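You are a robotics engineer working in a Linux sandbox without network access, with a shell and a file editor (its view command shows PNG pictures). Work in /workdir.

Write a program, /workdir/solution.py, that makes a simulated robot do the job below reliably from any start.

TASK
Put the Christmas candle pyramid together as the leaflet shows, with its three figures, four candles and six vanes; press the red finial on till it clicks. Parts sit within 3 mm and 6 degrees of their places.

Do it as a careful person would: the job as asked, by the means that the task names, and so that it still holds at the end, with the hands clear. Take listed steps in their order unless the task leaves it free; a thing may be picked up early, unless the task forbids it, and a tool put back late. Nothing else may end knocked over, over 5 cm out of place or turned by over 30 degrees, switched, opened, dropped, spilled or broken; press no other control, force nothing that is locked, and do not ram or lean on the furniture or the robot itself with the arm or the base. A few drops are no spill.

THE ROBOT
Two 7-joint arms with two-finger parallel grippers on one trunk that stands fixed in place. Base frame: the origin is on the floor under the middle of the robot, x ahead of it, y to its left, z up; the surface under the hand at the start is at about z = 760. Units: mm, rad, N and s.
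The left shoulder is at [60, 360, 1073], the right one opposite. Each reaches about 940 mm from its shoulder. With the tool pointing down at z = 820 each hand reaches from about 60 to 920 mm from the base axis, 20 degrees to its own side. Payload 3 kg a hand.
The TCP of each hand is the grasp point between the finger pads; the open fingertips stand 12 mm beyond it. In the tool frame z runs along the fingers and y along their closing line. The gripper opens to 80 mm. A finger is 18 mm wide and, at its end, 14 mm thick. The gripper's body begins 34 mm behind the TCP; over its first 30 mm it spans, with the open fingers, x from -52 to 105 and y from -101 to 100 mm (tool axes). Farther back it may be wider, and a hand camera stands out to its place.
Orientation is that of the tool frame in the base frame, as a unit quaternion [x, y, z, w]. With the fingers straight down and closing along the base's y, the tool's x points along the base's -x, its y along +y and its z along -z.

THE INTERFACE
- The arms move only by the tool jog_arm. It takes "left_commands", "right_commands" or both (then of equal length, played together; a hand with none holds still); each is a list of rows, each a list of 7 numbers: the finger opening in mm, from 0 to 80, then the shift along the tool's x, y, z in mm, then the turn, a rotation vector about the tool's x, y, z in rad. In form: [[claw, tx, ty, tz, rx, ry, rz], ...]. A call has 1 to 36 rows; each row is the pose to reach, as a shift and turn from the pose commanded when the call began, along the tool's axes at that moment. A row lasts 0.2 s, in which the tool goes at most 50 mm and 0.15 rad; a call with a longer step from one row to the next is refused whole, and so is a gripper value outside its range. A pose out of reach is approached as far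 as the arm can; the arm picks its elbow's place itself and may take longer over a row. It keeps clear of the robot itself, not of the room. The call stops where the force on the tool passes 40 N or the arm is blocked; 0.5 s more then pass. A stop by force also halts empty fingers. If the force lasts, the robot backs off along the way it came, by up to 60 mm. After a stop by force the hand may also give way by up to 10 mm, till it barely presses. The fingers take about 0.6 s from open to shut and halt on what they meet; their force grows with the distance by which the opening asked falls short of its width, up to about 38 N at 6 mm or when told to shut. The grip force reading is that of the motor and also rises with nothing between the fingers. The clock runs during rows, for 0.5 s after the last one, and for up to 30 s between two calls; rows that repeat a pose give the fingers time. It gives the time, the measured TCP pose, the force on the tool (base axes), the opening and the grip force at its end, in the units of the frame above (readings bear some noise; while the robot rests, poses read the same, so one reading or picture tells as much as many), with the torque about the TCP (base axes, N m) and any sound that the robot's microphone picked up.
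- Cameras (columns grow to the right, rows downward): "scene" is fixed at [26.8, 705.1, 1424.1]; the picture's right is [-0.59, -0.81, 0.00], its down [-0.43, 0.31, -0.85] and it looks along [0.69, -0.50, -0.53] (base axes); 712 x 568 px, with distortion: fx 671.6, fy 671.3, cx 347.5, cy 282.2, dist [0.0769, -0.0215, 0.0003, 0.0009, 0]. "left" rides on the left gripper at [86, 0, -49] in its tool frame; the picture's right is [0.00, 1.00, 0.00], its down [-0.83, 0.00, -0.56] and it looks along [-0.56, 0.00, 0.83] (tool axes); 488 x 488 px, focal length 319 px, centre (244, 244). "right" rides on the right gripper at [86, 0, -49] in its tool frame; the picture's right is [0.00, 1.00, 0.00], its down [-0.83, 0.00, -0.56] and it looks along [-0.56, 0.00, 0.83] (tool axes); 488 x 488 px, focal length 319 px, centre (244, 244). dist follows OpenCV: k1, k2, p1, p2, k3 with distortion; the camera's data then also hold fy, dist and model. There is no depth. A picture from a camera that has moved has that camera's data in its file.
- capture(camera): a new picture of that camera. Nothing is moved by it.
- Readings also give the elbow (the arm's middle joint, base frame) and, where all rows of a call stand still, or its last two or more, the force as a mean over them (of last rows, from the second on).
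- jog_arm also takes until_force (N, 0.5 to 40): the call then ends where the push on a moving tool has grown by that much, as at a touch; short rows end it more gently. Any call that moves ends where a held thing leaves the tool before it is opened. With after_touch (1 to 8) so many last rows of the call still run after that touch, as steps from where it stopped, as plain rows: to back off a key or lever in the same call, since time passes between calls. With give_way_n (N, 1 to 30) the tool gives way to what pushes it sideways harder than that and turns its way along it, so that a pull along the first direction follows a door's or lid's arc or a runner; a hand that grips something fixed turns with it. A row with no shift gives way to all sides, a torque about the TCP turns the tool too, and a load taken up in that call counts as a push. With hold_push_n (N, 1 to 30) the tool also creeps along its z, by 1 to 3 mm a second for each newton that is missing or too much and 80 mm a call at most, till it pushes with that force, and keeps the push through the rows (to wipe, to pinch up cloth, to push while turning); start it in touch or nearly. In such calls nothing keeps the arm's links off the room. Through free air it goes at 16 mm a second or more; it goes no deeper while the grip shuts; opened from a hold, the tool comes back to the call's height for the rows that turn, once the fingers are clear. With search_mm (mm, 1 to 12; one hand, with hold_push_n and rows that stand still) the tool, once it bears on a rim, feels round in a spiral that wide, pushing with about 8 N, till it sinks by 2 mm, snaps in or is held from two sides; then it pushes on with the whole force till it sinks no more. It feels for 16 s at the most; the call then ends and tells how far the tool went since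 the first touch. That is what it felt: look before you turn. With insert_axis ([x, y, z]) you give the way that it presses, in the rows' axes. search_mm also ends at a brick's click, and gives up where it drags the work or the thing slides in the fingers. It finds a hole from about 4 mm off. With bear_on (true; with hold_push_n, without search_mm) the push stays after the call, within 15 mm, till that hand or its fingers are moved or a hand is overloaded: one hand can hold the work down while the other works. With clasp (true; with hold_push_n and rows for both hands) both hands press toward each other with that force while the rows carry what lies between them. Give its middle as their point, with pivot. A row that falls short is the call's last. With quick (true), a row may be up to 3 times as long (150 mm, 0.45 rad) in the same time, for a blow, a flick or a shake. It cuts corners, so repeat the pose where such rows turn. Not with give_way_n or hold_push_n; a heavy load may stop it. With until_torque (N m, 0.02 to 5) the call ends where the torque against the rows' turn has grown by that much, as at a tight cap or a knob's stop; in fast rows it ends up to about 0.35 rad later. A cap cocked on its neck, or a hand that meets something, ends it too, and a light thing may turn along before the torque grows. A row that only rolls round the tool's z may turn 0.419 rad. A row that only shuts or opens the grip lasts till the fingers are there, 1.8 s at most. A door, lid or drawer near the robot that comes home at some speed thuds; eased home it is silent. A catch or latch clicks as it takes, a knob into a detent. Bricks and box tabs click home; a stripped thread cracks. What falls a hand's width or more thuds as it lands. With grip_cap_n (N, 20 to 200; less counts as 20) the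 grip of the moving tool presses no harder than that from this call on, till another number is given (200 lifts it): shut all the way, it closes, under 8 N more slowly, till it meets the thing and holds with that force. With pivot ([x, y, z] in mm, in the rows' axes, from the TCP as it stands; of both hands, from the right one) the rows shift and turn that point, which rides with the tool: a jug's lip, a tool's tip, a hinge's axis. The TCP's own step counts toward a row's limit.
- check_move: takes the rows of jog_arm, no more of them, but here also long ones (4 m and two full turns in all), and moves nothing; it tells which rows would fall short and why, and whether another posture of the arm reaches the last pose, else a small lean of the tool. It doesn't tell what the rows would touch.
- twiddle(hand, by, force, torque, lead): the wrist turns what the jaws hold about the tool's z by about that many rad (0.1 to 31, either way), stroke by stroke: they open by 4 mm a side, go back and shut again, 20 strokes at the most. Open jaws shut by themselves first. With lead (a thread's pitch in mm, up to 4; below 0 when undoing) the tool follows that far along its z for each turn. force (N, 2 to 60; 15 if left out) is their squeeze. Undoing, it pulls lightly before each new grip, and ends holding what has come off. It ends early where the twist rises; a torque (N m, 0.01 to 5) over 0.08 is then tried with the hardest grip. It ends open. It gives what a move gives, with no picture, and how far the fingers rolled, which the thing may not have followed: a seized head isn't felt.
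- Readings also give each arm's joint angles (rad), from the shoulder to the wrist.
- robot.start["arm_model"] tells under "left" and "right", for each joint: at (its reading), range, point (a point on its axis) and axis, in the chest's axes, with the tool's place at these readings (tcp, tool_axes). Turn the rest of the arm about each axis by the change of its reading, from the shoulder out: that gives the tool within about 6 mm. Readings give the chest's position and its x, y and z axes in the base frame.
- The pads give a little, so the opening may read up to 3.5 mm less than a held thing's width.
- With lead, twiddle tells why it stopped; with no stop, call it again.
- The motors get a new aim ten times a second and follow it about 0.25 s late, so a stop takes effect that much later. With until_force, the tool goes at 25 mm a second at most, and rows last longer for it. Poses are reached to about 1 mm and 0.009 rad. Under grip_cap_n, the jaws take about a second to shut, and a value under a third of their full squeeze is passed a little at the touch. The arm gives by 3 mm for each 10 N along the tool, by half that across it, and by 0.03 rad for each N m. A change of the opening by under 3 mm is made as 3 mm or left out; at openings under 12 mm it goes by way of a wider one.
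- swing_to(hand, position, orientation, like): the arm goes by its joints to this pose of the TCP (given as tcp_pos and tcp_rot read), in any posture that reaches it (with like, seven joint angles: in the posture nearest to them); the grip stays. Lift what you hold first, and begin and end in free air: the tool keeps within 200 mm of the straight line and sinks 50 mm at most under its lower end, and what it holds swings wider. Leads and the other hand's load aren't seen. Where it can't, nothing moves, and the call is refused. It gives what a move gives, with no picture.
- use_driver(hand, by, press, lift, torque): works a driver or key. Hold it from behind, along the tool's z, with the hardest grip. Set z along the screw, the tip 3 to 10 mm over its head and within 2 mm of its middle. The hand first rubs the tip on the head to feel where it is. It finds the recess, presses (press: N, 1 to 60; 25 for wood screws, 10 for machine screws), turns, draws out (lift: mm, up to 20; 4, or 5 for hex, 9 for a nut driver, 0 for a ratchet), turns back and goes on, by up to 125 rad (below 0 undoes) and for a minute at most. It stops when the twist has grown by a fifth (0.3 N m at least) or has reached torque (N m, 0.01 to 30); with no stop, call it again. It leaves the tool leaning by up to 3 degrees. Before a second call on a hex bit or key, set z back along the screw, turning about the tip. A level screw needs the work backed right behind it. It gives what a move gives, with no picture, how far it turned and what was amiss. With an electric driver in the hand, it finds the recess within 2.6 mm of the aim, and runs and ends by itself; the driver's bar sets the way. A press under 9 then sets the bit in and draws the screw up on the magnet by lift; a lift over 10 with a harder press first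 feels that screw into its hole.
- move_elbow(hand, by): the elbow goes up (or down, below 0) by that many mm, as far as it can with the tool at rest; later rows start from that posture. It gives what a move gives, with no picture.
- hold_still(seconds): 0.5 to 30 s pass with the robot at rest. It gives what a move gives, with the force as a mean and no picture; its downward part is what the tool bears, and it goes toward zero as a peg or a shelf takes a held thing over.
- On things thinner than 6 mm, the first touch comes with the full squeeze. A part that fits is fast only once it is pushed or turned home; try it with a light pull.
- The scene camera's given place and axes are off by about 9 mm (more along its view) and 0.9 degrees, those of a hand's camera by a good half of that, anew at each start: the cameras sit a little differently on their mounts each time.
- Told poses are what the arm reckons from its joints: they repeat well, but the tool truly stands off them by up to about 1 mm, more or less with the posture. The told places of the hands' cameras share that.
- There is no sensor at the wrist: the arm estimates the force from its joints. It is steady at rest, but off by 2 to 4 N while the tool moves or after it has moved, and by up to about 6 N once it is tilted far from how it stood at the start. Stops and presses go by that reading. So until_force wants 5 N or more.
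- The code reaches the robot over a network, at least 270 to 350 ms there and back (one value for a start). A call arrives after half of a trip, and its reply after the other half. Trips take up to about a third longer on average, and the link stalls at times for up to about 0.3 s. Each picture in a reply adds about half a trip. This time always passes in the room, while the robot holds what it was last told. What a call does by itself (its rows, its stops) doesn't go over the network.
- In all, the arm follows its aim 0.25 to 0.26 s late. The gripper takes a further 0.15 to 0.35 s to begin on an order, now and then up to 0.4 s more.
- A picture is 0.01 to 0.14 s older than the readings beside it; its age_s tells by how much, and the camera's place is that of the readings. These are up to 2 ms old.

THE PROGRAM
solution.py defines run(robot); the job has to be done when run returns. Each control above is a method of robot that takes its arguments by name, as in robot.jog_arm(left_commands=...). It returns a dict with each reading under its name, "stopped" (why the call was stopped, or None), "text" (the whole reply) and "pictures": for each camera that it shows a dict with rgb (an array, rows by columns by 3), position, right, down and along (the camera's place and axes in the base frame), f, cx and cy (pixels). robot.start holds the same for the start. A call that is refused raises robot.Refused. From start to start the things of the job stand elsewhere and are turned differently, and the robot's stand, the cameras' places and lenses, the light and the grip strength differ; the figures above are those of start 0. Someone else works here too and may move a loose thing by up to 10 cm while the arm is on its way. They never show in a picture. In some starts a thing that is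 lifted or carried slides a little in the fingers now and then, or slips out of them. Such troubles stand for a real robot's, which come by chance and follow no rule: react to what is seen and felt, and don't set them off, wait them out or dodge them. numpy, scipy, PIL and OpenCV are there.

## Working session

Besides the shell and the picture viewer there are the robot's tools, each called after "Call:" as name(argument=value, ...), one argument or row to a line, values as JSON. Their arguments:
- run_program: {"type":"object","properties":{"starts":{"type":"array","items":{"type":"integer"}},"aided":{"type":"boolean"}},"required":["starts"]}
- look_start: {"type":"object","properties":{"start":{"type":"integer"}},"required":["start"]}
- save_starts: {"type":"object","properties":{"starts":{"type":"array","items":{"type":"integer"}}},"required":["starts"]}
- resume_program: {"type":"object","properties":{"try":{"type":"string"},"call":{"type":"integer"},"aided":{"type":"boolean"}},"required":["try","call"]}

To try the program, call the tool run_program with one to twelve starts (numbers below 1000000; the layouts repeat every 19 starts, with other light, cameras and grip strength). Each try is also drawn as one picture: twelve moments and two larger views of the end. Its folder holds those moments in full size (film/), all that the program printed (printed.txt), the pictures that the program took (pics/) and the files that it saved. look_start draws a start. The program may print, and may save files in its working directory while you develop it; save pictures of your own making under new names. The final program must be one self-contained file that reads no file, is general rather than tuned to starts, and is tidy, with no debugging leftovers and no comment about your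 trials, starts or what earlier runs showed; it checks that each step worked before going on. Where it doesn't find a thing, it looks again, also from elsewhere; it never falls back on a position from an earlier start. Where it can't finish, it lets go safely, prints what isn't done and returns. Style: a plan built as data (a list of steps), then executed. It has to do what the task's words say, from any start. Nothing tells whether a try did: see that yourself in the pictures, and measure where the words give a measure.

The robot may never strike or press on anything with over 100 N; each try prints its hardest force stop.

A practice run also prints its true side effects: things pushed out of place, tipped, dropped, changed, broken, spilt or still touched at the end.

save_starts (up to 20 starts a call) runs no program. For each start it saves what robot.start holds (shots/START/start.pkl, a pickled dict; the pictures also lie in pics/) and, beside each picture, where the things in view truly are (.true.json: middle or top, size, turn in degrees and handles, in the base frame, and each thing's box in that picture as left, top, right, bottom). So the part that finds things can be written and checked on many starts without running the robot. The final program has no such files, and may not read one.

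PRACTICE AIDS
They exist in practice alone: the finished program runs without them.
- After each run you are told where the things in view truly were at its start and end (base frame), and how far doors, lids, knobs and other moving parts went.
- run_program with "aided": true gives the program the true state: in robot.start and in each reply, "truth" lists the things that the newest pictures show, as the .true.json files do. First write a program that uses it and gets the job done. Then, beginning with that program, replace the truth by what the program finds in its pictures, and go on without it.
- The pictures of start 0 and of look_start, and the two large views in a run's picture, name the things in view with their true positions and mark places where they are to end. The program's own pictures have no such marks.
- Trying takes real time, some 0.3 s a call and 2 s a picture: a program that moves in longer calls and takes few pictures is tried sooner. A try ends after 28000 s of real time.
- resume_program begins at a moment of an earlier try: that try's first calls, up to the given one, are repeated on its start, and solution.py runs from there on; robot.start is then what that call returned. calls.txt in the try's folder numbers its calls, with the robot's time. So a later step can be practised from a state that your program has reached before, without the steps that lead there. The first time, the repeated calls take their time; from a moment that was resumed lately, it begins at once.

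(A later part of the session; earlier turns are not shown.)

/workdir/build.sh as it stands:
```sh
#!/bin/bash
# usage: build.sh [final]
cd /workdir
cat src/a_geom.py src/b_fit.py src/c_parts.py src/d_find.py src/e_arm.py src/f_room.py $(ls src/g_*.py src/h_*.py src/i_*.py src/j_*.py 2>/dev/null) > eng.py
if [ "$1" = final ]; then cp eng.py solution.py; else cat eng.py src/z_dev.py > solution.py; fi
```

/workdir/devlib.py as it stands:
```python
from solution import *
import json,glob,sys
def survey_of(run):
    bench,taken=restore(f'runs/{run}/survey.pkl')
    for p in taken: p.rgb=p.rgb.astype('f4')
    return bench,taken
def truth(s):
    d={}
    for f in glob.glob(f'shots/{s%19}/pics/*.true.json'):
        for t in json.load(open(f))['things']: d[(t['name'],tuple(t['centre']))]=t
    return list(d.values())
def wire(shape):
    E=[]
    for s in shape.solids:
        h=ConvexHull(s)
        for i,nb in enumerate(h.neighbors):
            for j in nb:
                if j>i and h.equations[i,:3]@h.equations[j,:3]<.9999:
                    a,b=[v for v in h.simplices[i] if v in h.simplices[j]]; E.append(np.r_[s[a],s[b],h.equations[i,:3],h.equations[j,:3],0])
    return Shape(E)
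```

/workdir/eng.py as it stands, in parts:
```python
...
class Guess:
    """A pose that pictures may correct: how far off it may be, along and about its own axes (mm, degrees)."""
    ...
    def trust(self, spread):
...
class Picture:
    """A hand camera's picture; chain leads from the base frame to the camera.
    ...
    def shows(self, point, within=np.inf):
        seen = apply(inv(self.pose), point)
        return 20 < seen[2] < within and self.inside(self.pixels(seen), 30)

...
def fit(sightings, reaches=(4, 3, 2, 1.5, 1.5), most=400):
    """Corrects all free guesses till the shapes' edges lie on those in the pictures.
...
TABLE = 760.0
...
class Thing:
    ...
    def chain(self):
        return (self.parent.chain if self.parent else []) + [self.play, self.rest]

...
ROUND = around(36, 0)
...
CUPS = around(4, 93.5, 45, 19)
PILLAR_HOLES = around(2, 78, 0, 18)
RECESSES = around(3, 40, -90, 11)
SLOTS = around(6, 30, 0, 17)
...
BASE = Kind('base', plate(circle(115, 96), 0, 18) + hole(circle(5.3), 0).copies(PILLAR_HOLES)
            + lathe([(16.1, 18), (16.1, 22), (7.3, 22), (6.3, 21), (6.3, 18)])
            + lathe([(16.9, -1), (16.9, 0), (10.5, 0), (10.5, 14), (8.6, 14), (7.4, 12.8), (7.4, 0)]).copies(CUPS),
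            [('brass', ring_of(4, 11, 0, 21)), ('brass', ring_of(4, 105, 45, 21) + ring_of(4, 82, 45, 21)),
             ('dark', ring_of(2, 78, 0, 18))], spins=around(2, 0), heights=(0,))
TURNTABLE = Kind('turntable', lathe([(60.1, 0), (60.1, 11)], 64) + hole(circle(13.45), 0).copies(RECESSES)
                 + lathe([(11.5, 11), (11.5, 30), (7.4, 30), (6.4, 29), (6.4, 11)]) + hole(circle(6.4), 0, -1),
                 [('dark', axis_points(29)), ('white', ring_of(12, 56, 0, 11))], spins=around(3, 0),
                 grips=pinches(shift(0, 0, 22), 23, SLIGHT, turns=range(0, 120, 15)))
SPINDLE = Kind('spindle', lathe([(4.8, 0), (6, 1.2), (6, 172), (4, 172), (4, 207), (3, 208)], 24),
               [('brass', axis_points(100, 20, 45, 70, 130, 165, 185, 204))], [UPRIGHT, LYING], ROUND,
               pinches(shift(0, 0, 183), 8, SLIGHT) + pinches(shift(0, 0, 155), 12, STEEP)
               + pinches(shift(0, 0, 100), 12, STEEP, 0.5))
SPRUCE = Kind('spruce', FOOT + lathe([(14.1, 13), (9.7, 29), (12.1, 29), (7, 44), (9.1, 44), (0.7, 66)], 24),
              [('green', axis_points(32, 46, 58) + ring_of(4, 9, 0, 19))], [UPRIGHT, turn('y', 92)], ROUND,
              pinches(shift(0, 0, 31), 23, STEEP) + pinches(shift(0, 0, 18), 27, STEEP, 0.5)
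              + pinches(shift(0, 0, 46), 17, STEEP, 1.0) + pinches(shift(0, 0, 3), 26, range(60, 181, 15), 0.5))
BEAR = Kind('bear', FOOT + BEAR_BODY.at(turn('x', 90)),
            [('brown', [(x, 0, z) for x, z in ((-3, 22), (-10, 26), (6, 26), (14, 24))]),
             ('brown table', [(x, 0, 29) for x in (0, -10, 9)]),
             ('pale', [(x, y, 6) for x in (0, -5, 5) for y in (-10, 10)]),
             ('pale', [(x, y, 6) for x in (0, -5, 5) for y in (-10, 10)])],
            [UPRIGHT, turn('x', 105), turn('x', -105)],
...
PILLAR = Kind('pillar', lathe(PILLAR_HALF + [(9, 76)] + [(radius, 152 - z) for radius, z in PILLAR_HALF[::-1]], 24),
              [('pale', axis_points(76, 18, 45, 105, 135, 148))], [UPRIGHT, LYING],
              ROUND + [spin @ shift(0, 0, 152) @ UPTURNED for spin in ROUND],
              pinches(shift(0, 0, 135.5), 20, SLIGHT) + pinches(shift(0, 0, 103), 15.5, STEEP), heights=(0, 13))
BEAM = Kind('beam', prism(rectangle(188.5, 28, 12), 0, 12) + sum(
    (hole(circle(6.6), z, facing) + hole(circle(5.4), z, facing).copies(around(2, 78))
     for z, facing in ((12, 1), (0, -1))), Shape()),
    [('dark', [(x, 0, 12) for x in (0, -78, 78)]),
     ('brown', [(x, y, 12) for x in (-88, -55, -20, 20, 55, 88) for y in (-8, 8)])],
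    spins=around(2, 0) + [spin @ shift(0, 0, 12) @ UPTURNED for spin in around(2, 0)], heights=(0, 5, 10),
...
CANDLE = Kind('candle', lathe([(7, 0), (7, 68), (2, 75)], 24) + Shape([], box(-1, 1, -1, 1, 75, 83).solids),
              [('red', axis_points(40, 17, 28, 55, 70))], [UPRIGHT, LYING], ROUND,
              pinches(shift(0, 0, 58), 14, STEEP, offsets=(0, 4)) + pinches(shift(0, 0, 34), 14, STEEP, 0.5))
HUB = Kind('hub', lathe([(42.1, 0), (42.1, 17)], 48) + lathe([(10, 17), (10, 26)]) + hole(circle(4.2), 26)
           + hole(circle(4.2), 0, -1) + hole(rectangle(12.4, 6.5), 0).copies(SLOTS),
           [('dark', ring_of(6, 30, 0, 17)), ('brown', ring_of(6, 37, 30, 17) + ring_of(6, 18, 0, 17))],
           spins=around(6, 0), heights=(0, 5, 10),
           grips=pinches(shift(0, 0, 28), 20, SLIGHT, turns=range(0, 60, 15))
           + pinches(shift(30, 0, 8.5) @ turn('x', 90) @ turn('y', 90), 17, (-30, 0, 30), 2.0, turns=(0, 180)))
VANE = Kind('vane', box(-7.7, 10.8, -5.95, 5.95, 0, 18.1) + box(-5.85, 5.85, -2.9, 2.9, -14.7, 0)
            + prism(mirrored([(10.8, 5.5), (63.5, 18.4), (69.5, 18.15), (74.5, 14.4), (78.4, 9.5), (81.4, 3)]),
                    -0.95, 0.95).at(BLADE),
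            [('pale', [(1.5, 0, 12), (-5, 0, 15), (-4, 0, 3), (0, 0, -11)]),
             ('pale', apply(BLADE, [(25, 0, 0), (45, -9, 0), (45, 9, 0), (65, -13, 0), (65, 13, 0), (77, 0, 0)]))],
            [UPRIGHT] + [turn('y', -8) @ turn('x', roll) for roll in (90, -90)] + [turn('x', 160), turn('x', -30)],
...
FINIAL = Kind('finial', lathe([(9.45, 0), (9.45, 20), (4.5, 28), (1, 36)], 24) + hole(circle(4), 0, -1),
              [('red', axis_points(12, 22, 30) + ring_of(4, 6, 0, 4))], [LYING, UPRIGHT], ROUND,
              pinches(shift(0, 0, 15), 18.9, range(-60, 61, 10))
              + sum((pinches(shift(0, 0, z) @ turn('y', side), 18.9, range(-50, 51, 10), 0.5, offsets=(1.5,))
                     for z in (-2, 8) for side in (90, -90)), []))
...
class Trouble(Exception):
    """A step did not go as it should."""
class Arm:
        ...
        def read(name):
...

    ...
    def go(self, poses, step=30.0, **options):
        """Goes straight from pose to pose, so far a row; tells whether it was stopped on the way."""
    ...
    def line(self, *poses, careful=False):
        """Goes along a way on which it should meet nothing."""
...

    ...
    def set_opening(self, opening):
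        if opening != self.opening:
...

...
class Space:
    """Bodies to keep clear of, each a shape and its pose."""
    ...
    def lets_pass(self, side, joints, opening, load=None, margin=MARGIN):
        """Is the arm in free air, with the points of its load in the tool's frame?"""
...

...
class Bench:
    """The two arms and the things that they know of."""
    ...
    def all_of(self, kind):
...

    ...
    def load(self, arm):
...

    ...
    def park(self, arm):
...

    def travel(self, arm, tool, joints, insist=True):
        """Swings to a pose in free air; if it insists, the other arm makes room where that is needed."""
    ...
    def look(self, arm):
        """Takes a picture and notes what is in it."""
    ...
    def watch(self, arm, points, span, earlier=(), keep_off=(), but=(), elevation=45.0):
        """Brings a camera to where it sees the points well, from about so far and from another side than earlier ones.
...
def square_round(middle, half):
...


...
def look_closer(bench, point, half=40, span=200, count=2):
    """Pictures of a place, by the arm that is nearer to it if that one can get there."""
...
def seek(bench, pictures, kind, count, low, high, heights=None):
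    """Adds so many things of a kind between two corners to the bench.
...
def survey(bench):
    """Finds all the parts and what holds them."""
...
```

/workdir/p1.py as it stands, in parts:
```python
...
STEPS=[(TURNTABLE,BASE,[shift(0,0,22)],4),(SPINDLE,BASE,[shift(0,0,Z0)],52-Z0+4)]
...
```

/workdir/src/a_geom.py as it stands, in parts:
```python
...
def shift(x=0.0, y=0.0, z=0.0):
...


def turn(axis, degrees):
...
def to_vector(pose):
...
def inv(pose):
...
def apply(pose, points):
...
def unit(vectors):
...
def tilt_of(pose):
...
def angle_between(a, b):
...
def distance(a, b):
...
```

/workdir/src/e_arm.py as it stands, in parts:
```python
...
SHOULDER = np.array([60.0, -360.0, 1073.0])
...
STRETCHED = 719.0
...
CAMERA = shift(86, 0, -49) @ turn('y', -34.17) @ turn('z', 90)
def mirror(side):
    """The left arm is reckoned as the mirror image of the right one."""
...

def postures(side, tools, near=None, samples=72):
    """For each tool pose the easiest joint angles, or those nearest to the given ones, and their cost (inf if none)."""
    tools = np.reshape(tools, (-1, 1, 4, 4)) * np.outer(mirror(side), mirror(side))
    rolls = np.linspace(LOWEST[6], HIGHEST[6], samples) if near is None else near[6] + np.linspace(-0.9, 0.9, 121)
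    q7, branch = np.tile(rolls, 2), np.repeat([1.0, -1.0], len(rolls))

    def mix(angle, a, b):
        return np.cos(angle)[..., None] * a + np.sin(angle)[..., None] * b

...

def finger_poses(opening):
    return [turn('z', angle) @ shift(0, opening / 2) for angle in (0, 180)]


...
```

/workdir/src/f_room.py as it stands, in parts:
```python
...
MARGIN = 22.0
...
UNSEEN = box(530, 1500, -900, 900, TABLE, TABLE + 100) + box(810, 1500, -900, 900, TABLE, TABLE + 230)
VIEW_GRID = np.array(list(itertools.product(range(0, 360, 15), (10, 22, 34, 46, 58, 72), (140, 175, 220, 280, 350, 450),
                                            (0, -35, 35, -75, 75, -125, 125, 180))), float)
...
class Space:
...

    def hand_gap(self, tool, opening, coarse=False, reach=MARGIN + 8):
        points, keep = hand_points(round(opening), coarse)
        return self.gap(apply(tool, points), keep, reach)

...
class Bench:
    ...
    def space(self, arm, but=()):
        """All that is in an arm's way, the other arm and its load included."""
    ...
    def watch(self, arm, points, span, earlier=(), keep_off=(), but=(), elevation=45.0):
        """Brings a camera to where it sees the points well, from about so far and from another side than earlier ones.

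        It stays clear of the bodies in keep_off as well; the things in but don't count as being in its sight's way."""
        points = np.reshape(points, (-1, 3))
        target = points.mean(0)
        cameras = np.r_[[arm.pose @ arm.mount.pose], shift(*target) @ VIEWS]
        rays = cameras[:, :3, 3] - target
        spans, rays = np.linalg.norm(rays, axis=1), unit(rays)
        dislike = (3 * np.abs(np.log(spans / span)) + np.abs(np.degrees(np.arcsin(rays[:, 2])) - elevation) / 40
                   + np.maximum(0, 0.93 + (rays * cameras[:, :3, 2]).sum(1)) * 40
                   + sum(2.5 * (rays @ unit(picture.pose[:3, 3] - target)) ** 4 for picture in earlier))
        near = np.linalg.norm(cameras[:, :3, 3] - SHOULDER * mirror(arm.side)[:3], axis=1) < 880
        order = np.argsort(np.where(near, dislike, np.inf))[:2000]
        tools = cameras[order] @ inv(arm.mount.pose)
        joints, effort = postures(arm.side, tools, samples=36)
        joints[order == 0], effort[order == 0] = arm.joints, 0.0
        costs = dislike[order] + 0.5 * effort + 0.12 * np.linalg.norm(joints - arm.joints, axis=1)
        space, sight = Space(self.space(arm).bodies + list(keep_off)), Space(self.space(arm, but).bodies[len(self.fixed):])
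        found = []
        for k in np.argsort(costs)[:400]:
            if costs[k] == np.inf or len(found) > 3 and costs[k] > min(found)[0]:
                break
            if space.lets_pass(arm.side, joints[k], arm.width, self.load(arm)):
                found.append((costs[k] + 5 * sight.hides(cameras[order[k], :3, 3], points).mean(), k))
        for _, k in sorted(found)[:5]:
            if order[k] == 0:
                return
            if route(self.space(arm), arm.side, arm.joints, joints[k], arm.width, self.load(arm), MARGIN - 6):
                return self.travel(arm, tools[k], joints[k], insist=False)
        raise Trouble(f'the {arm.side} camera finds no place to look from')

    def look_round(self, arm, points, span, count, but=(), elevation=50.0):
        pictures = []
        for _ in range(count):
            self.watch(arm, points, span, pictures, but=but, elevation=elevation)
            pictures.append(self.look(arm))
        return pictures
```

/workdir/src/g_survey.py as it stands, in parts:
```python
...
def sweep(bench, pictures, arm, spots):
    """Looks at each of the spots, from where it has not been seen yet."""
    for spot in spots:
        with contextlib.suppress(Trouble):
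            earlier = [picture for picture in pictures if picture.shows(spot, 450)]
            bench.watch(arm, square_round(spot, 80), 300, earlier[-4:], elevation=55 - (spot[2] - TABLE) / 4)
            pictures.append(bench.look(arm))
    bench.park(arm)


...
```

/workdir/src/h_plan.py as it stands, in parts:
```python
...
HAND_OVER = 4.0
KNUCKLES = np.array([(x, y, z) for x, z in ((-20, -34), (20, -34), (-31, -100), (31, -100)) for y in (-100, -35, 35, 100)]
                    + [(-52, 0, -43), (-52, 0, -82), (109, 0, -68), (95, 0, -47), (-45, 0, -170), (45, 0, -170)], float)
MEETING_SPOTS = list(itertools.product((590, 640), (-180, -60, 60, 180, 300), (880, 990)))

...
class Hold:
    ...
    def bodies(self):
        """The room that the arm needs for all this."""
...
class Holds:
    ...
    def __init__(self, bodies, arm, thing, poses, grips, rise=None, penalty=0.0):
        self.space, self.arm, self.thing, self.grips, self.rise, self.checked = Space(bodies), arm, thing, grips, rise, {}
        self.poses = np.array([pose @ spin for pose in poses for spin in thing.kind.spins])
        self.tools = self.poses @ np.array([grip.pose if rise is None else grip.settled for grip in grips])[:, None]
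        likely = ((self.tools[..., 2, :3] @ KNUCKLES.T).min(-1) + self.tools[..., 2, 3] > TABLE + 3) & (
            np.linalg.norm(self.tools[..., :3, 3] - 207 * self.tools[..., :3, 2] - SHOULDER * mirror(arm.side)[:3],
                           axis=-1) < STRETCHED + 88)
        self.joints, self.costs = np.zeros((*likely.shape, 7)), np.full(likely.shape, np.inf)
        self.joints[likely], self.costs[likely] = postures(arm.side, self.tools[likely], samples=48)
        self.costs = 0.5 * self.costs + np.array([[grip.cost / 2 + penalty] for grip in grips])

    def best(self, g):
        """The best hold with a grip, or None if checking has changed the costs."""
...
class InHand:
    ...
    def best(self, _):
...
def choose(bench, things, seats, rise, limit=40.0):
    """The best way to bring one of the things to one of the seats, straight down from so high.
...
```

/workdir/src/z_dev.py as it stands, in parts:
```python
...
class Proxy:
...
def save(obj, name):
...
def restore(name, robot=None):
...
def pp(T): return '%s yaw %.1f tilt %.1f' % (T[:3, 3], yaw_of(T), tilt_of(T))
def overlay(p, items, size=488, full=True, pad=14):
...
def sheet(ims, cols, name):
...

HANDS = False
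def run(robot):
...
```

```bash
cd /workdir && cat > src/i_work.py <<'E'


# ---------------------------------------------------------------- picking up, handing over and putting in

IN_HAND = (1.0, 0.3, 1.0, 1.5, 3, 1.5)
SEATED = (0.5, 0.5, 0.5, 0.5, 0.5, 3)
HOVER = 3.5
SEEN = 0.42


class Lost(Trouble):
    """A thing is not where it was thought to be."""

    def __init__(self, thing):
        super().__init__(f'the {thing.kind.name} is not where it was')
        self.thing = thing


def refit(pictures, things, arms=(), loosely=1.0):
    """Corrects the poses of the things, and of the arms, by the pictures; gives the share of each thing that matches."""
    sightings = [(picture, shape, chain) for picture in pictures for shape, chain in picture.covers
                 if any(chain[-1] is thing.rest for thing in things)]
    free = [thing.play.trust(np.multiply(thing.slack, loosely if thing is things[0] else 1)) for thing in things]
    free += [arm.chain[0].trust((0.6, 0.1)) for arm in arms]
    shares, counts = fit(sightings, (3, 2, 1.5, 1.5) if loosely == 1 else (10, 8, 6, 4, 3, 2, 1.5, 1.5))
    for guess in free:
        guess.trust(None)
    owners = np.array([[chain[-1] is thing.rest for _, _, chain in sightings] for thing in things])
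    return owners @ (shares * counts) / (owners @ counts + 10)


def track(pictures, things, arms=(), nudges=()):
    """Refits the first of the things, which may have moved a little, e.g. by one of the nudges; else it is lost."""
    guesses = [thing.play for thing in things] + [arm.chain[0] for arm in arms]
    before, results = [guess.pose for guess in guesses], []
    for loosely, nudge in [(1, np.eye(4)), (3, np.eye(4))] + [(2, nudge) for nudge in nudges]:
        for guess, pose in zip(guesses, [before[0] @ nudge] + before[1:]):
            guess.pose = pose
        share = refit(pictures, things, arms, loosely)[0] - 0.015 * min(len(results), 3)
        results.append((share, [guess.pose for guess in guesses]))
        if len(results) == 2 and max(results[0][0], share) > 0.6:
            break
    share, poses = max(results, key=lambda result: result[0])
    for guess, pose in zip(guesses, poses if share > SEEN else before):
        guess.pose = pose
    if share <= SEEN:
        raise Lost(things[0])


SLIDES = [shift(x, 0, z) @ turn('y', angle) for x, z, angle in (
    (6, 0, 0), (-6, 0, 0), (0, 0, 12), (0, 0, -12), (0, 6, 0), (0, -6, 0), (0, 12, 0), (0, 0, 25), (0, 0, -25))]


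def make_room(bench, hold):
    """Parks the other arm if it is in the way of a hold."""
    other = bench.other(hold.arm)
    if not Space(hold.bodies()).lets_pass(other.side, other.joints, other.width, bench.load(other)):
        bench.park(other)


def close_in(bench, hold, offset, helpers=()):
    """Brings the open hand from the gate round the thing, steering by pictures, and shuts it."""
    arm, thing = hold.arm, hold.thing
    bench.travel(arm, *hold.gate)
    arm.set_opening(hold.opening)
    pictures, away = [bench.look(helper) for helper in helpers], hold.gate[0][:3, 3] - hold.tool[:3, 3]
    for back in (22, 0):
        pictures.append(bench.look(arm))
        track(pictures, [thing], [arm] if helpers else [])
        tool = thing.pose @ offset
        if distance(tool, hold.tool) > 7 or angle_between(tool, hold.tool) > 10:
            arm.line(hold.gate[0])
            raise Trouble(f'the {thing.kind.name} lies otherwise than planned for')
        arm.line(shift(*back * unit(away)) @ tool, careful=True)
    arm.set_opening(0.0)
    if not -4.5 < arm.width - hold.grip.width < 3.0:
        arm.set_opening(hold.opening)
        arm.line(hold.gate[0], careful=True)
        raise Trouble(f'the fingers shut to {arm.width:.0f} mm on the {thing.kind.name}')
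    arm.held = thing
    thing.put(arm, arm.pose @ inv(hold.grip.settled), arm.pose, IN_HAND)


def check_hold(bench, arm):
    track([bench.look(arm)], [arm.held], nudges=SLIDES)


def pick(bench, hold):
    arm = hold.arm
    make_room(bench, hold)
    close_in(bench, hold, inv(hold.thing.pose) @ hold.tool)
    moved = arm.pose @ inv(hold.tool)
    arm.line(shift(*moved @ hold.tool[:, 3] - hold.tool[:, 3])[:3] @ hold.above, careful=True) if False else None
    arm.line(shift(*hold.above[:3, 3] - hold.tool[:3, 3]) @ arm.pose, hold.outlet[0], careful=True)
    check_hold(bench, arm)


def let_go(hold):
    """Opens the hand and draws it back to the gate."""
    arm = hold.arm
    arm.set_opening(hold.opening)
    arm.held = None
    arm.line(shift(*hold.gate[0][:3, 3] - hold.tool[:3, 3]) @ arm.pose, careful=True)


def hand_over(bench, give, take):
    thing, offset = give.thing, inv(give.pose) @ take.tool
    make_room(bench, give)
    bench.travel(give.arm, give.tool, give.joints)
    close_in(bench, take, offset, [give.arm])
    let_go(give)
    check_hold(bench, take.arm)


def misfit(thing, seat):
    """How far a thing is from a seat, in mm and degrees, and the spin of it that fits best."""
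    spin = min(thing.kind.spins, key=lambda spin: angle_between(thing.pose, seat @ spin))
    off = inv(seat @ spin) @ thing.pose
    angle = tilt_of(off) if len(thing.kind.spins) >= len(ROUND) else angle_between(off, np.eye(4))
    return np.linalg.norm(off[:3, 3]), angle, spin


def post_watcher(bench, hold, host, point):
    """Brings the other camera to where it sees the thing go in."""
    own = Picture.__new__(Picture)
    own.chain = [Guess(hold.tool), hold.arm.mount]
    bench.watch(bench.other(hold.arm), square_round(point, 10), 160, [own], hold.bodies(), [hold.thing, host], 30)


def place(bench, hold, step, host):
    arm, thing, watcher = hold.arm, hold.thing, bench.other(hold.arm)
    goal = inv(host.pose) @ hold.pose
    seat = min(step.seats, key=lambda seat: np.linalg.norm(apply(seat, thing.shape.middle) - apply(goal, thing.shape.middle)))

    def tool_at(height, aside=0.0):
        return host.pose @ shift(aside, aside, height) @ goal @ inv(thing.pose) @ arm.pose

    def measure():
        track([bench.look(arm), bench.look(watcher)], [thing, host], bench.arms, SLIDES)

    make_room(bench, hold)
    bench.travel(arm, *hold.outlet)
    post_watcher(bench, hold, host, apply(host.pose @ seat, (0, 0, step.mouth)))
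    measure()
    hover = step.depth + HOVER
    arm.line(tool_at(hover + 3), careful=True)
    for _ in range(5):
        arm.go([tool_at(hover + 3, 1.0), tool_at(hover + 1.5), tool_at(hover)], 2)
        measure()
        off = inv(shift(0, 0, hover) @ goal) @ inv(host.pose) @ thing.pose
        arm.lag = arm.aim @ inv(arm.told)
        if np.linalg.norm(apply(off, thing.shape.middle * 0)[:2]) < step.within and angle_between(off, np.eye(4)) < 0.7:
            break
    stopped = arm.go([tool_at(max(step.depth - 4, 0))], 1.2, until_force=7) or arm.go(
        [tool_at(min(step.depth, 2))], 3, until_force=8) or arm.go([tool_at(-1.5)], 1, until_force=7)
    measure()
    gap, angle, spin = misfit(thing, host.pose @ seat)
    if gap > 2.5:
        arm.line(tool_at(hover + 3), hold.outlet[0], careful=True)
        raise Trouble(f'the {thing.kind.name} stopped {gap:.1f} mm short')
    thing.put(host, thing.pose @ inv(spin), host.pose @ seat, SEATED)
    let_go(hold)
    measure()
    gap, angle, _ = misfit(thing, host.pose @ seat)
    if gap > 2.2 or angle > 4.5:
        thing.put(None, thing.pose)
        raise Trouble(f'the {thing.kind.name} sits {gap:.1f} mm and {angle:.0f} degrees off')
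E
sed -i '/if False else None/d; /moved = arm.pose @ inv(hold.tool)/d' src/i_work.py
cat > src/j_job.py <<'E'


# ---------------------------------------------------------------- the job

class Step:
    """A part of some kind goes straight down into one of the seats of its host, so deep.

    It has to be lined up within so many mm; mouth is the height over the seat at which it is watched."""

    def __init__(self, kind, host, seats, depth, within=0.35, mouth=None):
        self.kind, self.host, self.seats, self.depth, self.within = kind, host, seats, depth, within
        self.mouth = depth + 3 if mouth is None else mouth


Z0 = 6
PLAN = [
    Step(TURNTABLE, BASE, [shift(0, 0, 22)], 0),
    Step(SPINDLE, BASE, [shift(0, 0, Z0)], 52 - Z0),
    Step(SPRUCE, TURNTABLE, [RECESSES[2] @ shift(0, 0, -5)], 5, 0.2),
    Step(SPRUCE, TURNTABLE, [RECESSES[1] @ shift(0, 0, -5)], 5, 0.2),
    Step(BEAR, TURNTABLE, [RECESSES[0] @ shift(0, 0, -5) @ turn('z', 90)], 5, 0.2),
    *[Step(PILLAR, BASE, [seat @ shift(0, 0, -11)], 11) for seat in PILLAR_HOLES],
    Step(BEAM, BASE, [shift(0, 0, 148)], Z0 + 208 - 148, 0.25),
    *[Step(CANDLE, BASE, [CUPS[k]], 14) for k in (0, 1, 3, 2)],
    Step(HUB, SPINDLE, [shift(0, 0, 172)], 36),
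    *[Step(VANE, HUB, SLOTS, 14.7, 0.15, 3)] * 6,
    Step(FINIAL, SPINDLE, [shift(0, 0, 198)], 10),
]


def find_again(bench, thing):
    """Searches for a thing round the place where it was last seen."""
    middle = thing.middle
    if thing.parent in bench.arms:
        thing.parent.held = None
        thing.parent.set_opening(40.0)
    thing.put(None, thing.pose)
    pictures = look_closer(bench, np.r_[middle[:2], TABLE + 20], 100, 280, 3)
    bench.things.remove(thing)
    for picture in pictures:
        picture.covers = [cover for cover in picture.covers if cover[1][-1] is not thing.rest]
    seek(bench, pictures, thing.kind, 1, middle[:2] - 140, middle[:2] + 140)


def advance(bench, step):
    """Does the next thing toward a step: picks the part up, hands it over or puts it in. Tells whether it is in."""
    host = bench.all_of(step.host)[0]
    held = [arm.held for arm in bench.arms if arm.held]
    seats = [host.pose @ seat for seat in step.seats]
    seats = [seat for seat in seats if all(distance(seat, thing.pose) > 5 for thing in bench.all_of(step.kind)
                                           if thing.parent is host)]
    way = choose(bench, held or [thing for thing in bench.all_of(step.kind) if not thing.parent], seats, step.depth + HOVER)
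    if not way:
        raise Trouble(f'there is no way to put a {step.kind.name} in')
    _, source, passing, target = way
    if not held:
        pick(bench, source)
    elif passing:
        hand_over(bench, *passing)
    else:
        place(bench, target, step, host)
        return True
    return False


def carry_out(bench, step):
    troubles = 0
    while True:
        try:
            if advance(bench, step):
                return
        except Trouble as trouble:
            print(f'{step.kind.name}: {trouble}')
            troubles += 1
            if troubles > 4:
                raise
            if isinstance(trouble, Lost):
                find_again(bench, trouble.thing)
E
python - <<'E'
p='/workdir/src/z_dev.py'; s=open(p).read()
s=s[:s.index("HANDS = False")]+'''
import json, traceback
G = globals()
LOG = dict(shots=[], quiet=False, taken=[])


def desc(h):
    if isinstance(h, InHand): return 'inhand'
    z = h.tool[:3, 2]; g = inv(h.pose) @ h.tool
    return '%s[w%.0f o%.0f at %s lean %.0f az %.0f]' % (h.arm.side[0], h.grip.width, h.opening, np.round(g[:3, 3]).astype(int), np.degrees(np.arccos(-z[2])), np.degrees(np.arctan2(-z[1], -z[0])) % 360)


def vec(T): return np.array2string(to_vector(T) * [1, 1, 1, 57.3, 57.3, 57.3], precision=2, suppress_small=True, separator=' ')


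def instrument(robot, log):
    def say(*a): print('%4d %5.0fs' % (robot.calls, robot.last['time']), *a, file=log, flush=True)
    G['say'] = say
    def wrap(owner, name, after):
        get, put = (G.get, G.__setitem__) if owner is None else (lambda n: getattr(owner, n), lambda n, v: setattr(owner, n, v))
        f = get(name)
        if f is None: return
        def g(*a, **k):
            try: r = f(*a, **k)
            except Trouble as e: after(e, *a, **k); raise
            after(r, *a, **k); return r
        put(name, g)
    def on_call(r, arm, control, **k):
        if isinstance(r, Trouble): return say('  REFUSED', r)
        if control == 'capture': return
        rows = k.get(arm.side + '_commands', [])
        extra = [l for l in r['text'].splitlines() if any(w in l.lower() for w in ('sound', 'heard', 'click', 'thud', 'sank', 'touch'))]
        say('   ', arm.side[0], control, len(rows) or '', {a: b for a, b in k.items() if 'commands' not in a and a not in ('hand', 'position', 'like', 'orientation')} or '', 'tcp', np.array(r[arm.side + '_tcp_pos']), 'F', np.array(r[arm.side + '_force']), 'w', r[arm.side + '_grip_width'], 'STOP ' + str(r['stopped']) if r['stopped'] else '', *extra)
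    wrap(Arm, 'call', on_call)
    def on_refit(r, *a, **k): LOG['shares'].append(r)
    LOG['shares'] = []
    wrap(None, 'refit', on_refit)
    def on_track(r, pictures, things, *a, **k):
        t = things[0]; arm = t.parent if isinstance(t.parent, Arm) else None
        say('  track', t.kind.name, 'LOST' if r else '', np.round(np.max(LOG['shares'], 0), 2), 'n%d' % len(LOG['shares']), 'in hand ' + vec(t.play.pose) if arm else pp(t.pose), *(['on host', vec(inv(things[1].pose) @ t.pose)] if len(things) > 1 else []))
        LOG['shares'] = []
        for p in pictures[-2:]:
            im = overlay(p, [(s, c) for th in things for s, c in p.covers if c[-1] is th.rest], 390, False, 40)
            cv2.putText(im, '%d %s' % (robot.calls, t.kind.name), (4, 16), 0, 0.55, (0, 255, 255), 2); LOG['shots'].append(im)
    wrap(None, 'track', on_track)
    def on_choose(r, bench, things, *a, **k):
        if not r: return say('choose NONE', [pp(t.pose) for t in things])
        cost, src, passing, put = r
        say('choose', src.thing.kind.name, 'cost %.1f' % cost, pp(src.thing.pose), desc(src), '=> ' + desc(passing[1]) if passing else '', '->', desc(put))
    wrap(None, 'choose', on_choose)
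    wrap(Bench, 'look', lambda r, *a: LOG['taken'].append(r))
    def on_seek(r, bench, pictures, kind, *a, **k):
        say('seek', kind.name, r if isinstance(r, Trouble) else [('%.2f' % t.score, np.round(t.middle).astype(int).tolist(), round(tilt_of(t.pose))) for t in r])
    wrap(None, 'seek', on_seek)


def run(robot):
    cfg = json.load(open('/workdir/dev.json'))
    robot = Proxy(robot); first = 0; t = time.time(); log = open('log.txt', 'w')
    instrument(robot, log)
    if cfg.get('from'):
        bench, robot.calls, first = restore('/workdir/runs/' + cfg['from'], robot)
        if 'time' not in robot.last: robot.last = {'time': 0}
    else:
        bench = Bench(robot)
    def checkpoint(k):
        save((bench, robot.calls, k), 'ck%02d.pkl' % k); say('CHECKPOINT', k, 'call', robot.calls, 'real %.0f' % (time.time() - t))
    def flush(name):
        if LOG['shots']: sheet(LOG['shots'][:40], 5 if len(LOG['shots']) < 21 else 6, name)
        LOG['shots'] = []
    k = -1
    try:
        if not cfg.get('from'):
            try: survey(bench)
            finally:
                taken = LOG['taken']
                sheet([overlay(p, [(t.shape, t.chain) for t in bench.things], 330) for p in taken[4:]], 6, 'survey.png')
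                if cfg.get('keep'):
                    for p in taken: p.rgb = p.rgb.astype('f2')
                    save((bench, taken), 'survey.pkl')
            checkpoint(0)
        if cfg.get('exec'): exec(open('/workdir/' + cfg['exec']).read(), dict(G, bench=bench, robot=robot))
        for k in range(first, min(len(PLAN), cfg.get('until', 99))):
            LOG['taken'] = []
            if k not in cfg.get('skip', []): carry_out(bench, PLAN[k])
            flush('step%02d.png' % k); checkpoint(k + 1)
        if cfg.get('until', 99) >= len(PLAN) and 'finish' in G: finish(bench)
        print('ALL STEPS DONE')
    except Exception as e:
        print('FAILED at step', k, repr(e) if isinstance(e, Trouble) else traceback.format_exc()[-1500:])
    finally:
        flush('last.png')
        if cfg.get('keep') and k >= 0: save((bench, LOG['taken'][-30:]), 'last.pkl')
        print('calls', robot.calls, 'sim', robot.last['time'], 'real %.0f' % (time.time() - t), 'cpu %.0f' % time.process_time())
'''
open(p,'w').write(s)
E
echo '{"until":1,"keep":1}' > dev.json; ./build.sh; python -c "import solution"
```

```text
(no output)
```

Call:
run_program(
  starts=[23],
)

```text
start 23: the program ran to its end; ended at 243 s after 99 calls; force stops 0; side effects: pyr turntable is still touched; picture: runs/015_start23/film.png
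truly, at the start (base frame, mm): pyramid base middle [770.0, 20.0, 776.0], turned -90.0 degrees; pyramid turntable middle [707.0, 242.0, 785.0], turned -90.0 degrees; pyramid spindle middle [854.0, 405.0, 874.0], turned -90.0 degrees; little spruce middle [666.0, 431.0, 803.0], turned -90.0 degrees; little spruce middle [792.0, 399.0, 803.0], turned -28.0 degrees; turned pillar middle [854.0, 449.0, 849.0], turned -90.0 degrees; turned pillar middle [854.0, 361.0, 849.0], turned -90.0 degrees; cross beam middle [638.0, -333.0, 776.0], turned -92.0 degrees; pyramid candle middle [854.0, 317.0, 807.0], turned -90.0 degrees; pyramid candle middle [854.0, 273.0, 807.0], turned -90.0 degrees; pyramid candle middle [855.0, 229.0, 807.0], turned -90.0 degrees; pyramid candle middle [855.0, 185.0, 807.0], turned -90.0 degrees; rotor hub middle [673.0, -169.0, 783.0], turned -92.0 degrees; rotor vane middle [598.0, -8.0, 772.0], turned 111.0 degrees; rotor vane middle [806.0, -207.0, 789.0], turned -2.0 degrees; rotor vane middle [804.0, -258.0, 789.0], turned -2.0 degrees
truly, at the end (base frame, mm): pyramid base middle [770.0, 20.0, 776.0], turned -90.0 degrees; pyramid turntable middle [770.0, 18.0, 836.0], turned -90.0 degrees; pyramid spindle middle [854.0, 405.0, 874.0], turned -90.0 degrees; little bear middle [587.0, 154.0, 776.0], turned 107.0 degrees; little spruce middle [666.0, 431.0, 803.0], turned -90.0 degrees; little spruce middle [792.0, 399.0, 803.0], turned -28.0 degrees; turned pillar middle [854.0, 449.0, 849.0], turned -90.0 degrees; turned pillar middle [854.0, 361.0, 849.0], turned -90.0 degrees; cross beam middle [638.0, -333.0, 776.0], turned -92.0 degrees; pyramid candle middle [854.0, 317.0, 807.0], turned -90.0 degrees; pyramid candle middle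 [854.0, 273.0, 807.0], turned -90.0 degrees; pyramid candle middle [855.0, 229.0, 807.0], turned -90.0 degrees; pyramid candle middle [855.0, 185.0, 807.0], turned -90.0 degrees; rotor hub middle [673.0, -169.0, 783.0], turned -92.0 degrees; rotor vane middle [598.0, -8.0, 772.0], turned 111.0 degrees; rotor vane middle [806.0, -207.0, 789.0], turned -2.0 degrees
turntable: the right camera finds no place to look from
turntable: the right camera finds no place to look from
turntable: the right camera finds no place to look from
turntable: the right camera finds no place to look from
turntable: the right camera finds no place to look from
FAILED at step 0 Trouble('the right camera finds no place to look from')
calls 99 sim 242.7 real 346 cpu 85
```

```bash
cd /workdir/runs/015_start23 && grep -v "swing_to" log.txt | cut -c1-220; tail -3 calls.txt | cut -c1-150
```

```text
  66   122s seek leaflet [('0.94', [1010, 60, 894], 2)]
  66   122s seek mat [('1.01', [744, -282, 764], 0)]
  66   122s seek vane rack [('0.81', [767, -283, 778], 0)]
  66   122s seek hub [('1.05', [673, -170, 783], 0)]
  66   122s seek beam [('1.12', [638, -334, 776], 0)]
  66   122s seek vane [('1.11', [803, -310, 788], 2), ('1.10', [599, -7, 772], 90), ('1.08', [703, -270, 780], 74), ('1.06', [704, -479, 774], 77), ('1.05', [805, -259, 788], 2), ('1.03', [806, -208, 788], 3)]
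  75   164s seek finial [('0.65', [889, -176, 775], 79)]
  75   164s seek mat [('0.94', [757, 316, 766], 0)]
  84   186s seek pin rack [('0.77', [855, 321, 779], 0)]
  84   186s seek turntable [('1.08', [708, 243, 787], 0)]
  84   186s seek candle [('1.05', [855, 318, 813], 1), ('1.04', [856, 275, 812], 1), ('0.86', [855, 231, 811], 0), ('0.79', [855, 187, 811], 1)]
  84   186s seek pillar [('1.00', [855, 362, 850], 0), ('0.88', [854, 450, 850], 0)]
  84   186s seek spindle [('1.25', [855, 406, 874], 0)]
  84   186s seek spruce [('0.94', [793, 400, 806], 0), ('0.86', [667, 432, 805], 1)]
  84   186s seek bear [('0.95', [587, 153, 777], 0)]
  84   186s CHECKPOINT 0 call 84 real 280
  84   186s choose turntable cost 1.3 [707.66 242.64 771.79] yaw 30.4 tilt 0.2 l[w23 o39 at [ 0  0 25] lean 10 az 136]  -> l[w23 o39 at [ 0  0 25] lean 10 az 135]
  86   222s     l jog_arm 2  tcp [700.3 249.3 852.1] F [-0.1 -1.4 -0.8] w 38.5 
  87   222s   track turntable  [0.89] n2 [707.19 241.67 769.86] yaw 30.3 tilt 0.1
  88   225s     l jog_arm 8 {'until_force': 14} tcp [704.8 244.2 817.3] F [-2.   0.  -0.4] w 38.5 
  89   225s   track turntable  [0.81] n2 [707.34 241.73 769.6 ] yaw 30.3 tilt 0.3
  90   227s     l jog_arm 5 {'until_force': 14} tcp [706.8 241.8 795.9] F [-1.  -0.7 -2.3] w 38.5 
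  91   229s     l jog_arm 2  tcp [706.9 241.8 796. ] F [-0.9 -0.9 -2.2] w 21.0 
  92   231s     l jog_arm 7 {'until_force': 14} tcp [707.8 242.4 824.7] F [-0.5 -1.7 -2.1] w 21.0 
  93   231s   track turntable  [0.84] n2 in hand [0.1  0.08 0.12 0.02 0.13 0.07]
  93   231s choose turntable cost 0.7 [707.92 242.37 798.7 ] yaw -89.7 tilt 0.2 inhand  -> l[w22 o38 at [ 0  0 26] lean 10 az 135]
  95   236s choose turntable cost 0.7 [769.83  21.15 820.94] yaw -90.2 tilt 0.1 inhand  -> l[w22 o38 at [ 0  0 26] lean 10 az 135]
  96   238s choose turntable cost 0.7 [769.88  19.03 821.34] yaw -90.2 tilt 0.1 inhand  -> l[w22 o38 at [ 0  0 26] lean 10 az 135]
  97   240s choose turntable cost 0.7 [769.98  19.13 821.44] yaw -90.2 tilt 0.1 inhand  -> l[w22 o38 at [ 0  0 26] lean 10 az 135]
  98   241s choose turntable cost 0.7 [769.98  19.23 821.14] yaw -90.2 tilt 0.1 inhand  -> l[w22 o38 at [ 0  0 26] lean 10 az 135]
97 239.7 s swing_to
98 241.2 s swing_to
99 242.7 s swing_to
```

View /workdir/runs/015_start23/last.png

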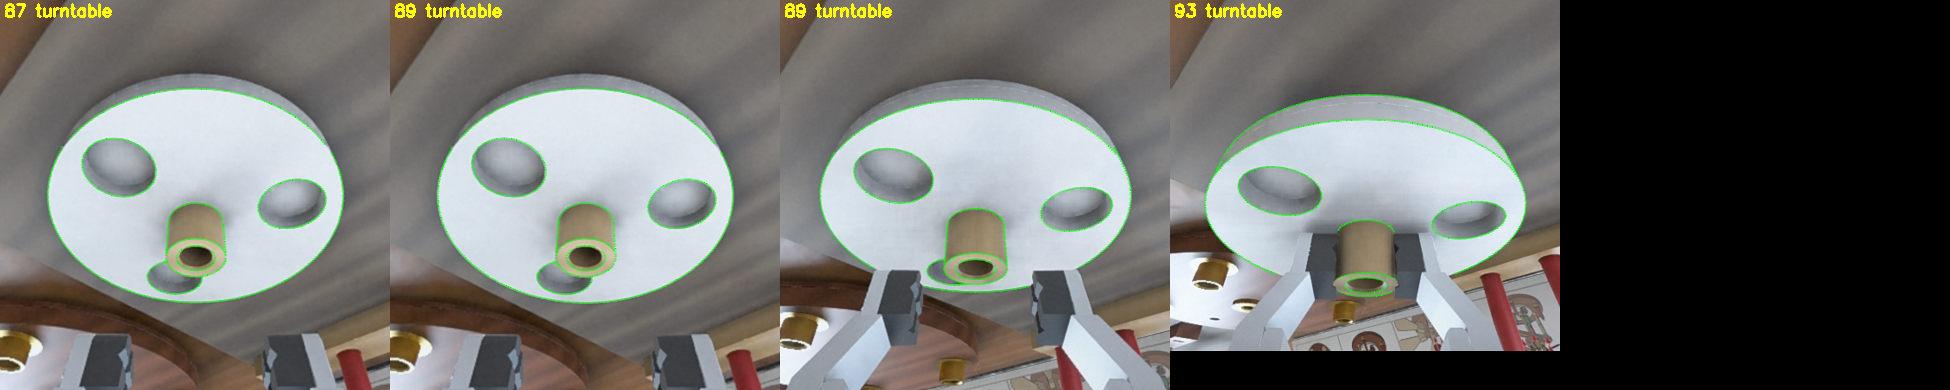

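```bash
cd /workdir && python - <<'E'
p='src/f_room.py'; s=open(p).read()
s=s.replace('''    def hand_gap(self''','''    def screen(self, tools, opening, margin):
        """A first, rough check of many tool poses at once: which may keep the margin?"""
        probes = np.vstack([KNUCKLES, [(0, side * (opening / 2 + 8), 10) for side in (-1, 1)]])
        points = (tools[:, :3] @ np.c_[probes, np.ones(len(probes))].T).transpose(1, 0, 2)
        lows, highs, passed = points.min(2).T - margin, points.max(2).T + margin, np.ones(len(tools), bool)
        for (shape, _), back, low, high in zip(self.bodies, self.backs, self.low, self.high):
            near = passed & ((low < highs) & (high > lows)).all(1)
            gaps = shape.gap(apply(back, points[:, near].reshape(3, -1).T), margin)
            passed[near] = gaps.reshape(-1, len(probes)).min(1) >= margin
        return passed

    def hand_gap(self''')
old=s[s.index("        near = np.linalg.norm(cameras[:, :3, 3] - SHOULDER"):s.index("        found = []\n        for k in np.argsort(costs)[:400]")]
new='''        space, sight = Space(self.space(arm).bodies + list(keep_off)), Space(self.space(arm, but).bodies[len(self.fixed):])
        tools = cameras @ inv(arm.mount.pose)
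        order = np.flatnonzero(within_reach(arm.side, tools) & space.screen(tools, arm.width, MARGIN + 3))
        order = order[np.argsort(dislike[order])[:2000]]
        joints, effort = postures(arm.side, tools[order], samples=36)
        joints[order == 0], effort[order == 0] = arm.joints, 0.0
        costs = dislike[order] + 0.5 * effort + 0.12 * np.linalg.norm(joints - arm.joints, axis=1)
'''
s=s.replace(old,new)
s=s.replace("return self.travel(arm, tools[k], joints[k], insist=False)","return self.travel(arm, tools[order[k]], joints[k], insist=False)")
s=s.replace("for picture in earlier))","for picture in earlier))")
s=s.replace("sum(2.5 * (rays @ unit(picture.pose[:3, 3] - target)) ** 4 for picture in earlier))","sum(2.5 * (rays @ unit(camera[:3, 3] - target)) ** 4 for camera in earlier))")
s=s.replace("self.watch(arm, points, span, pictures, but=but","self.watch(arm, points, span, [picture.pose for picture in pictures], but=but")
s=s.replace("from about so far and from another side than earlier ones.","from about so far and from another side than earlier cameras.")
s=s.replace("(140, 175, 220, 280, 350, 450)","(135, 160, 190, 230, 280, 350, 450)")
open(p,'w').write(s)
p='src/g_survey.py'; s=open(p).read()
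s=s.replace("earlier = [picture for picture in pictures if picture.shows(spot, 450)]","earlier = [picture.pose for picture in pictures if picture.shows(spot, 450)]")
open(p,'w').write(s)
p='src/h_plan.py'; s=open(p).read()
k=s[s.index("KNUCKLES = "):s.index("MEETING_SPOTS =")]
s=s.replace(k,"")
old=s[s.index("        likely = ("):s.index("        self.joints, self.costs = np.zeros")]
s=s.replace(old,'''        tools = self.tools.reshape(-1, 4, 4)
        likely = (within_reach(arm.side, tools) & self.space.screen(tools, 0, 2)).reshape(len(grips), -1)
''')
open(p,'w').write(s)
p='src/e_arm.py'; s=open(p).read()
s=s.replace("\n\ndef finger_poses",k+"\n\ndef finger_poses")
s=s.replace('''def postures(side''','''def within_reach(side, tools):
    """A first, rough check of many tool poses at once."""
    return np.linalg.norm(tools[:, :3, 3] - 207 * tools[:, :3, 2] - SHOULDER * mirror(side)[:3], axis=1) < STRETCHED + 88


def postures(side''')
open(p,'w').write(s)
p='src/f_room.py'; s=open(p).read()
s=s.replace("probes = np.vstack([KNUCKLES, [(0, side * (opening / 2 + 8), 10) for side in (-1, 1)]])","probes = np.vstack([KNUCKLES] + [(0, side * (opening / 2 + 8), 10) for side in (-1, 1) if opening])")
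open(p,'w').write(s)
p='src/i_work.py'; s=open(p).read()
old=s[s.index("def post_watcher"):s.index("def place(")]
s=s.replace(old,"")
s=s.replace("    post_watcher(bench, hold, host, apply(host.pose @ seat, (0, 0, step.mouth)))\n","""    mouth = square_round(apply(host.pose @ seat, (0, 0, step.mouth)), 10)
    bench.watch(watcher, mouth, 150, [hold.tool @ CAMERA], hold.bodies(), [thing, host], 30)
""")
open(p,'w').write(s)
E
./build.sh; python p1.py 23 turntable spruce; echo '{"from":"015_start23/ck00.pkl","until":2,"keep":1}' > dev.json
```

```text
start 23 by 19
turntable 0.5s cost 1.3 tilt   0 from [707 241] to az 136: l[w23 o39 at [ 0  0 25] lean 10 az 133 g30] -> l[w23 o39 at [ 0  0 25] lean 10 az 135 g30]
spruce    1.1s cost 4.3 tilt   1 from [667 432] to az 300: l[w17 o33 at [ 2  0 49] lean 40 az 286 g51] -> l[w17 o33 at [ 2  0 49] lean 40 az 220 g51]
spruce    0.4s cost 1.8 tilt   1 from [792 399] to az  60: l[w23 o39 at [-1  0 34] lean 20 az 160 g7] -> l[w23 o39 at [-1  0 34] lean 20 az 110 g7]
```

Call:
resume_program(
  try="015_start23",
  call=84,
)

```text
start 23: the program ran to its end; ended at 293 s after 70 calls; force stops 0; side effects: none; picture: runs/016_start23/film.png
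truly, at the start (base frame, mm): pyramid base middle [770.0, 20.0, 776.0], turned -90.0 degrees; pyramid turntable middle [707.0, 242.0, 785.0], turned -90.0 degrees; pyramid spindle middle [854.0, 405.0, 874.0], turned -90.0 degrees; little spruce middle [666.0, 431.0, 803.0], turned -90.0 degrees; little spruce middle [792.0, 399.0, 803.0], turned -28.0 degrees; turned pillar middle [854.0, 449.0, 849.0], turned -90.0 degrees; turned pillar middle [854.0, 361.0, 849.0], turned -90.0 degrees; cross beam middle [638.0, -333.0, 776.0], turned -92.0 degrees; pyramid candle middle [854.0, 317.0, 807.0], turned -90.0 degrees; pyramid candle middle [854.0, 273.0, 807.0], turned -90.0 degrees; pyramid candle middle [855.0, 229.0, 807.0], turned -90.0 degrees; pyramid candle middle [855.0, 185.0, 807.0], turned -90.0 degrees; rotor hub middle [673.0, -169.0, 783.0], turned -92.0 degrees; rotor vane middle [598.0, -8.0, 772.0], turned 111.0 degrees; rotor vane middle [806.0, -207.0, 789.0], turned -2.0 degrees; rotor vane middle [804.0, -258.0, 789.0], turned -2.0 degrees
truly, at the end (base frame, mm): pyramid base middle [770.0, 20.0, 776.0], turned -90.0 degrees; pyramid turntable middle [770.0, 20.0, 797.0], turned -90.0 degrees; pyramid spindle middle [770.0, 20.0, 870.0], turned -116.0 degrees; little bear middle [587.0, 154.0, 776.0], turned 107.0 degrees; little spruce middle [666.0, 431.0, 803.0], turned -90.0 degrees; little spruce middle [792.0, 399.0, 803.0], turned -28.0 degrees; turned pillar middle [854.0, 449.0, 849.0], turned -90.0 degrees; turned pillar middle [854.0, 361.0, 849.0], turned -90.0 degrees; cross beam middle [638.0, -333.0, 776.0], turned -92.0 degrees; pyramid candle middle [854.0, 317.0, 807.0], turned -90.0 degrees; pyramid candle middle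 [854.0, 273.0, 807.0], turned -90.0 degrees; pyramid candle middle [855.0, 229.0, 807.0], turned -90.0 degrees; pyramid candle middle [855.0, 185.0, 807.0], turned -90.0 degrees; rotor hub middle [673.0, -169.0, 783.0], turned -92.0 degrees; rotor vane middle [598.0, -8.0, 772.0], turned 111.0 degrees; rotor vane middle [806.0, -207.0, 789.0], turned -2.0 degrees
ALL STEPS DONE
calls 154 sim 291.8 real 179 cpu 6
```

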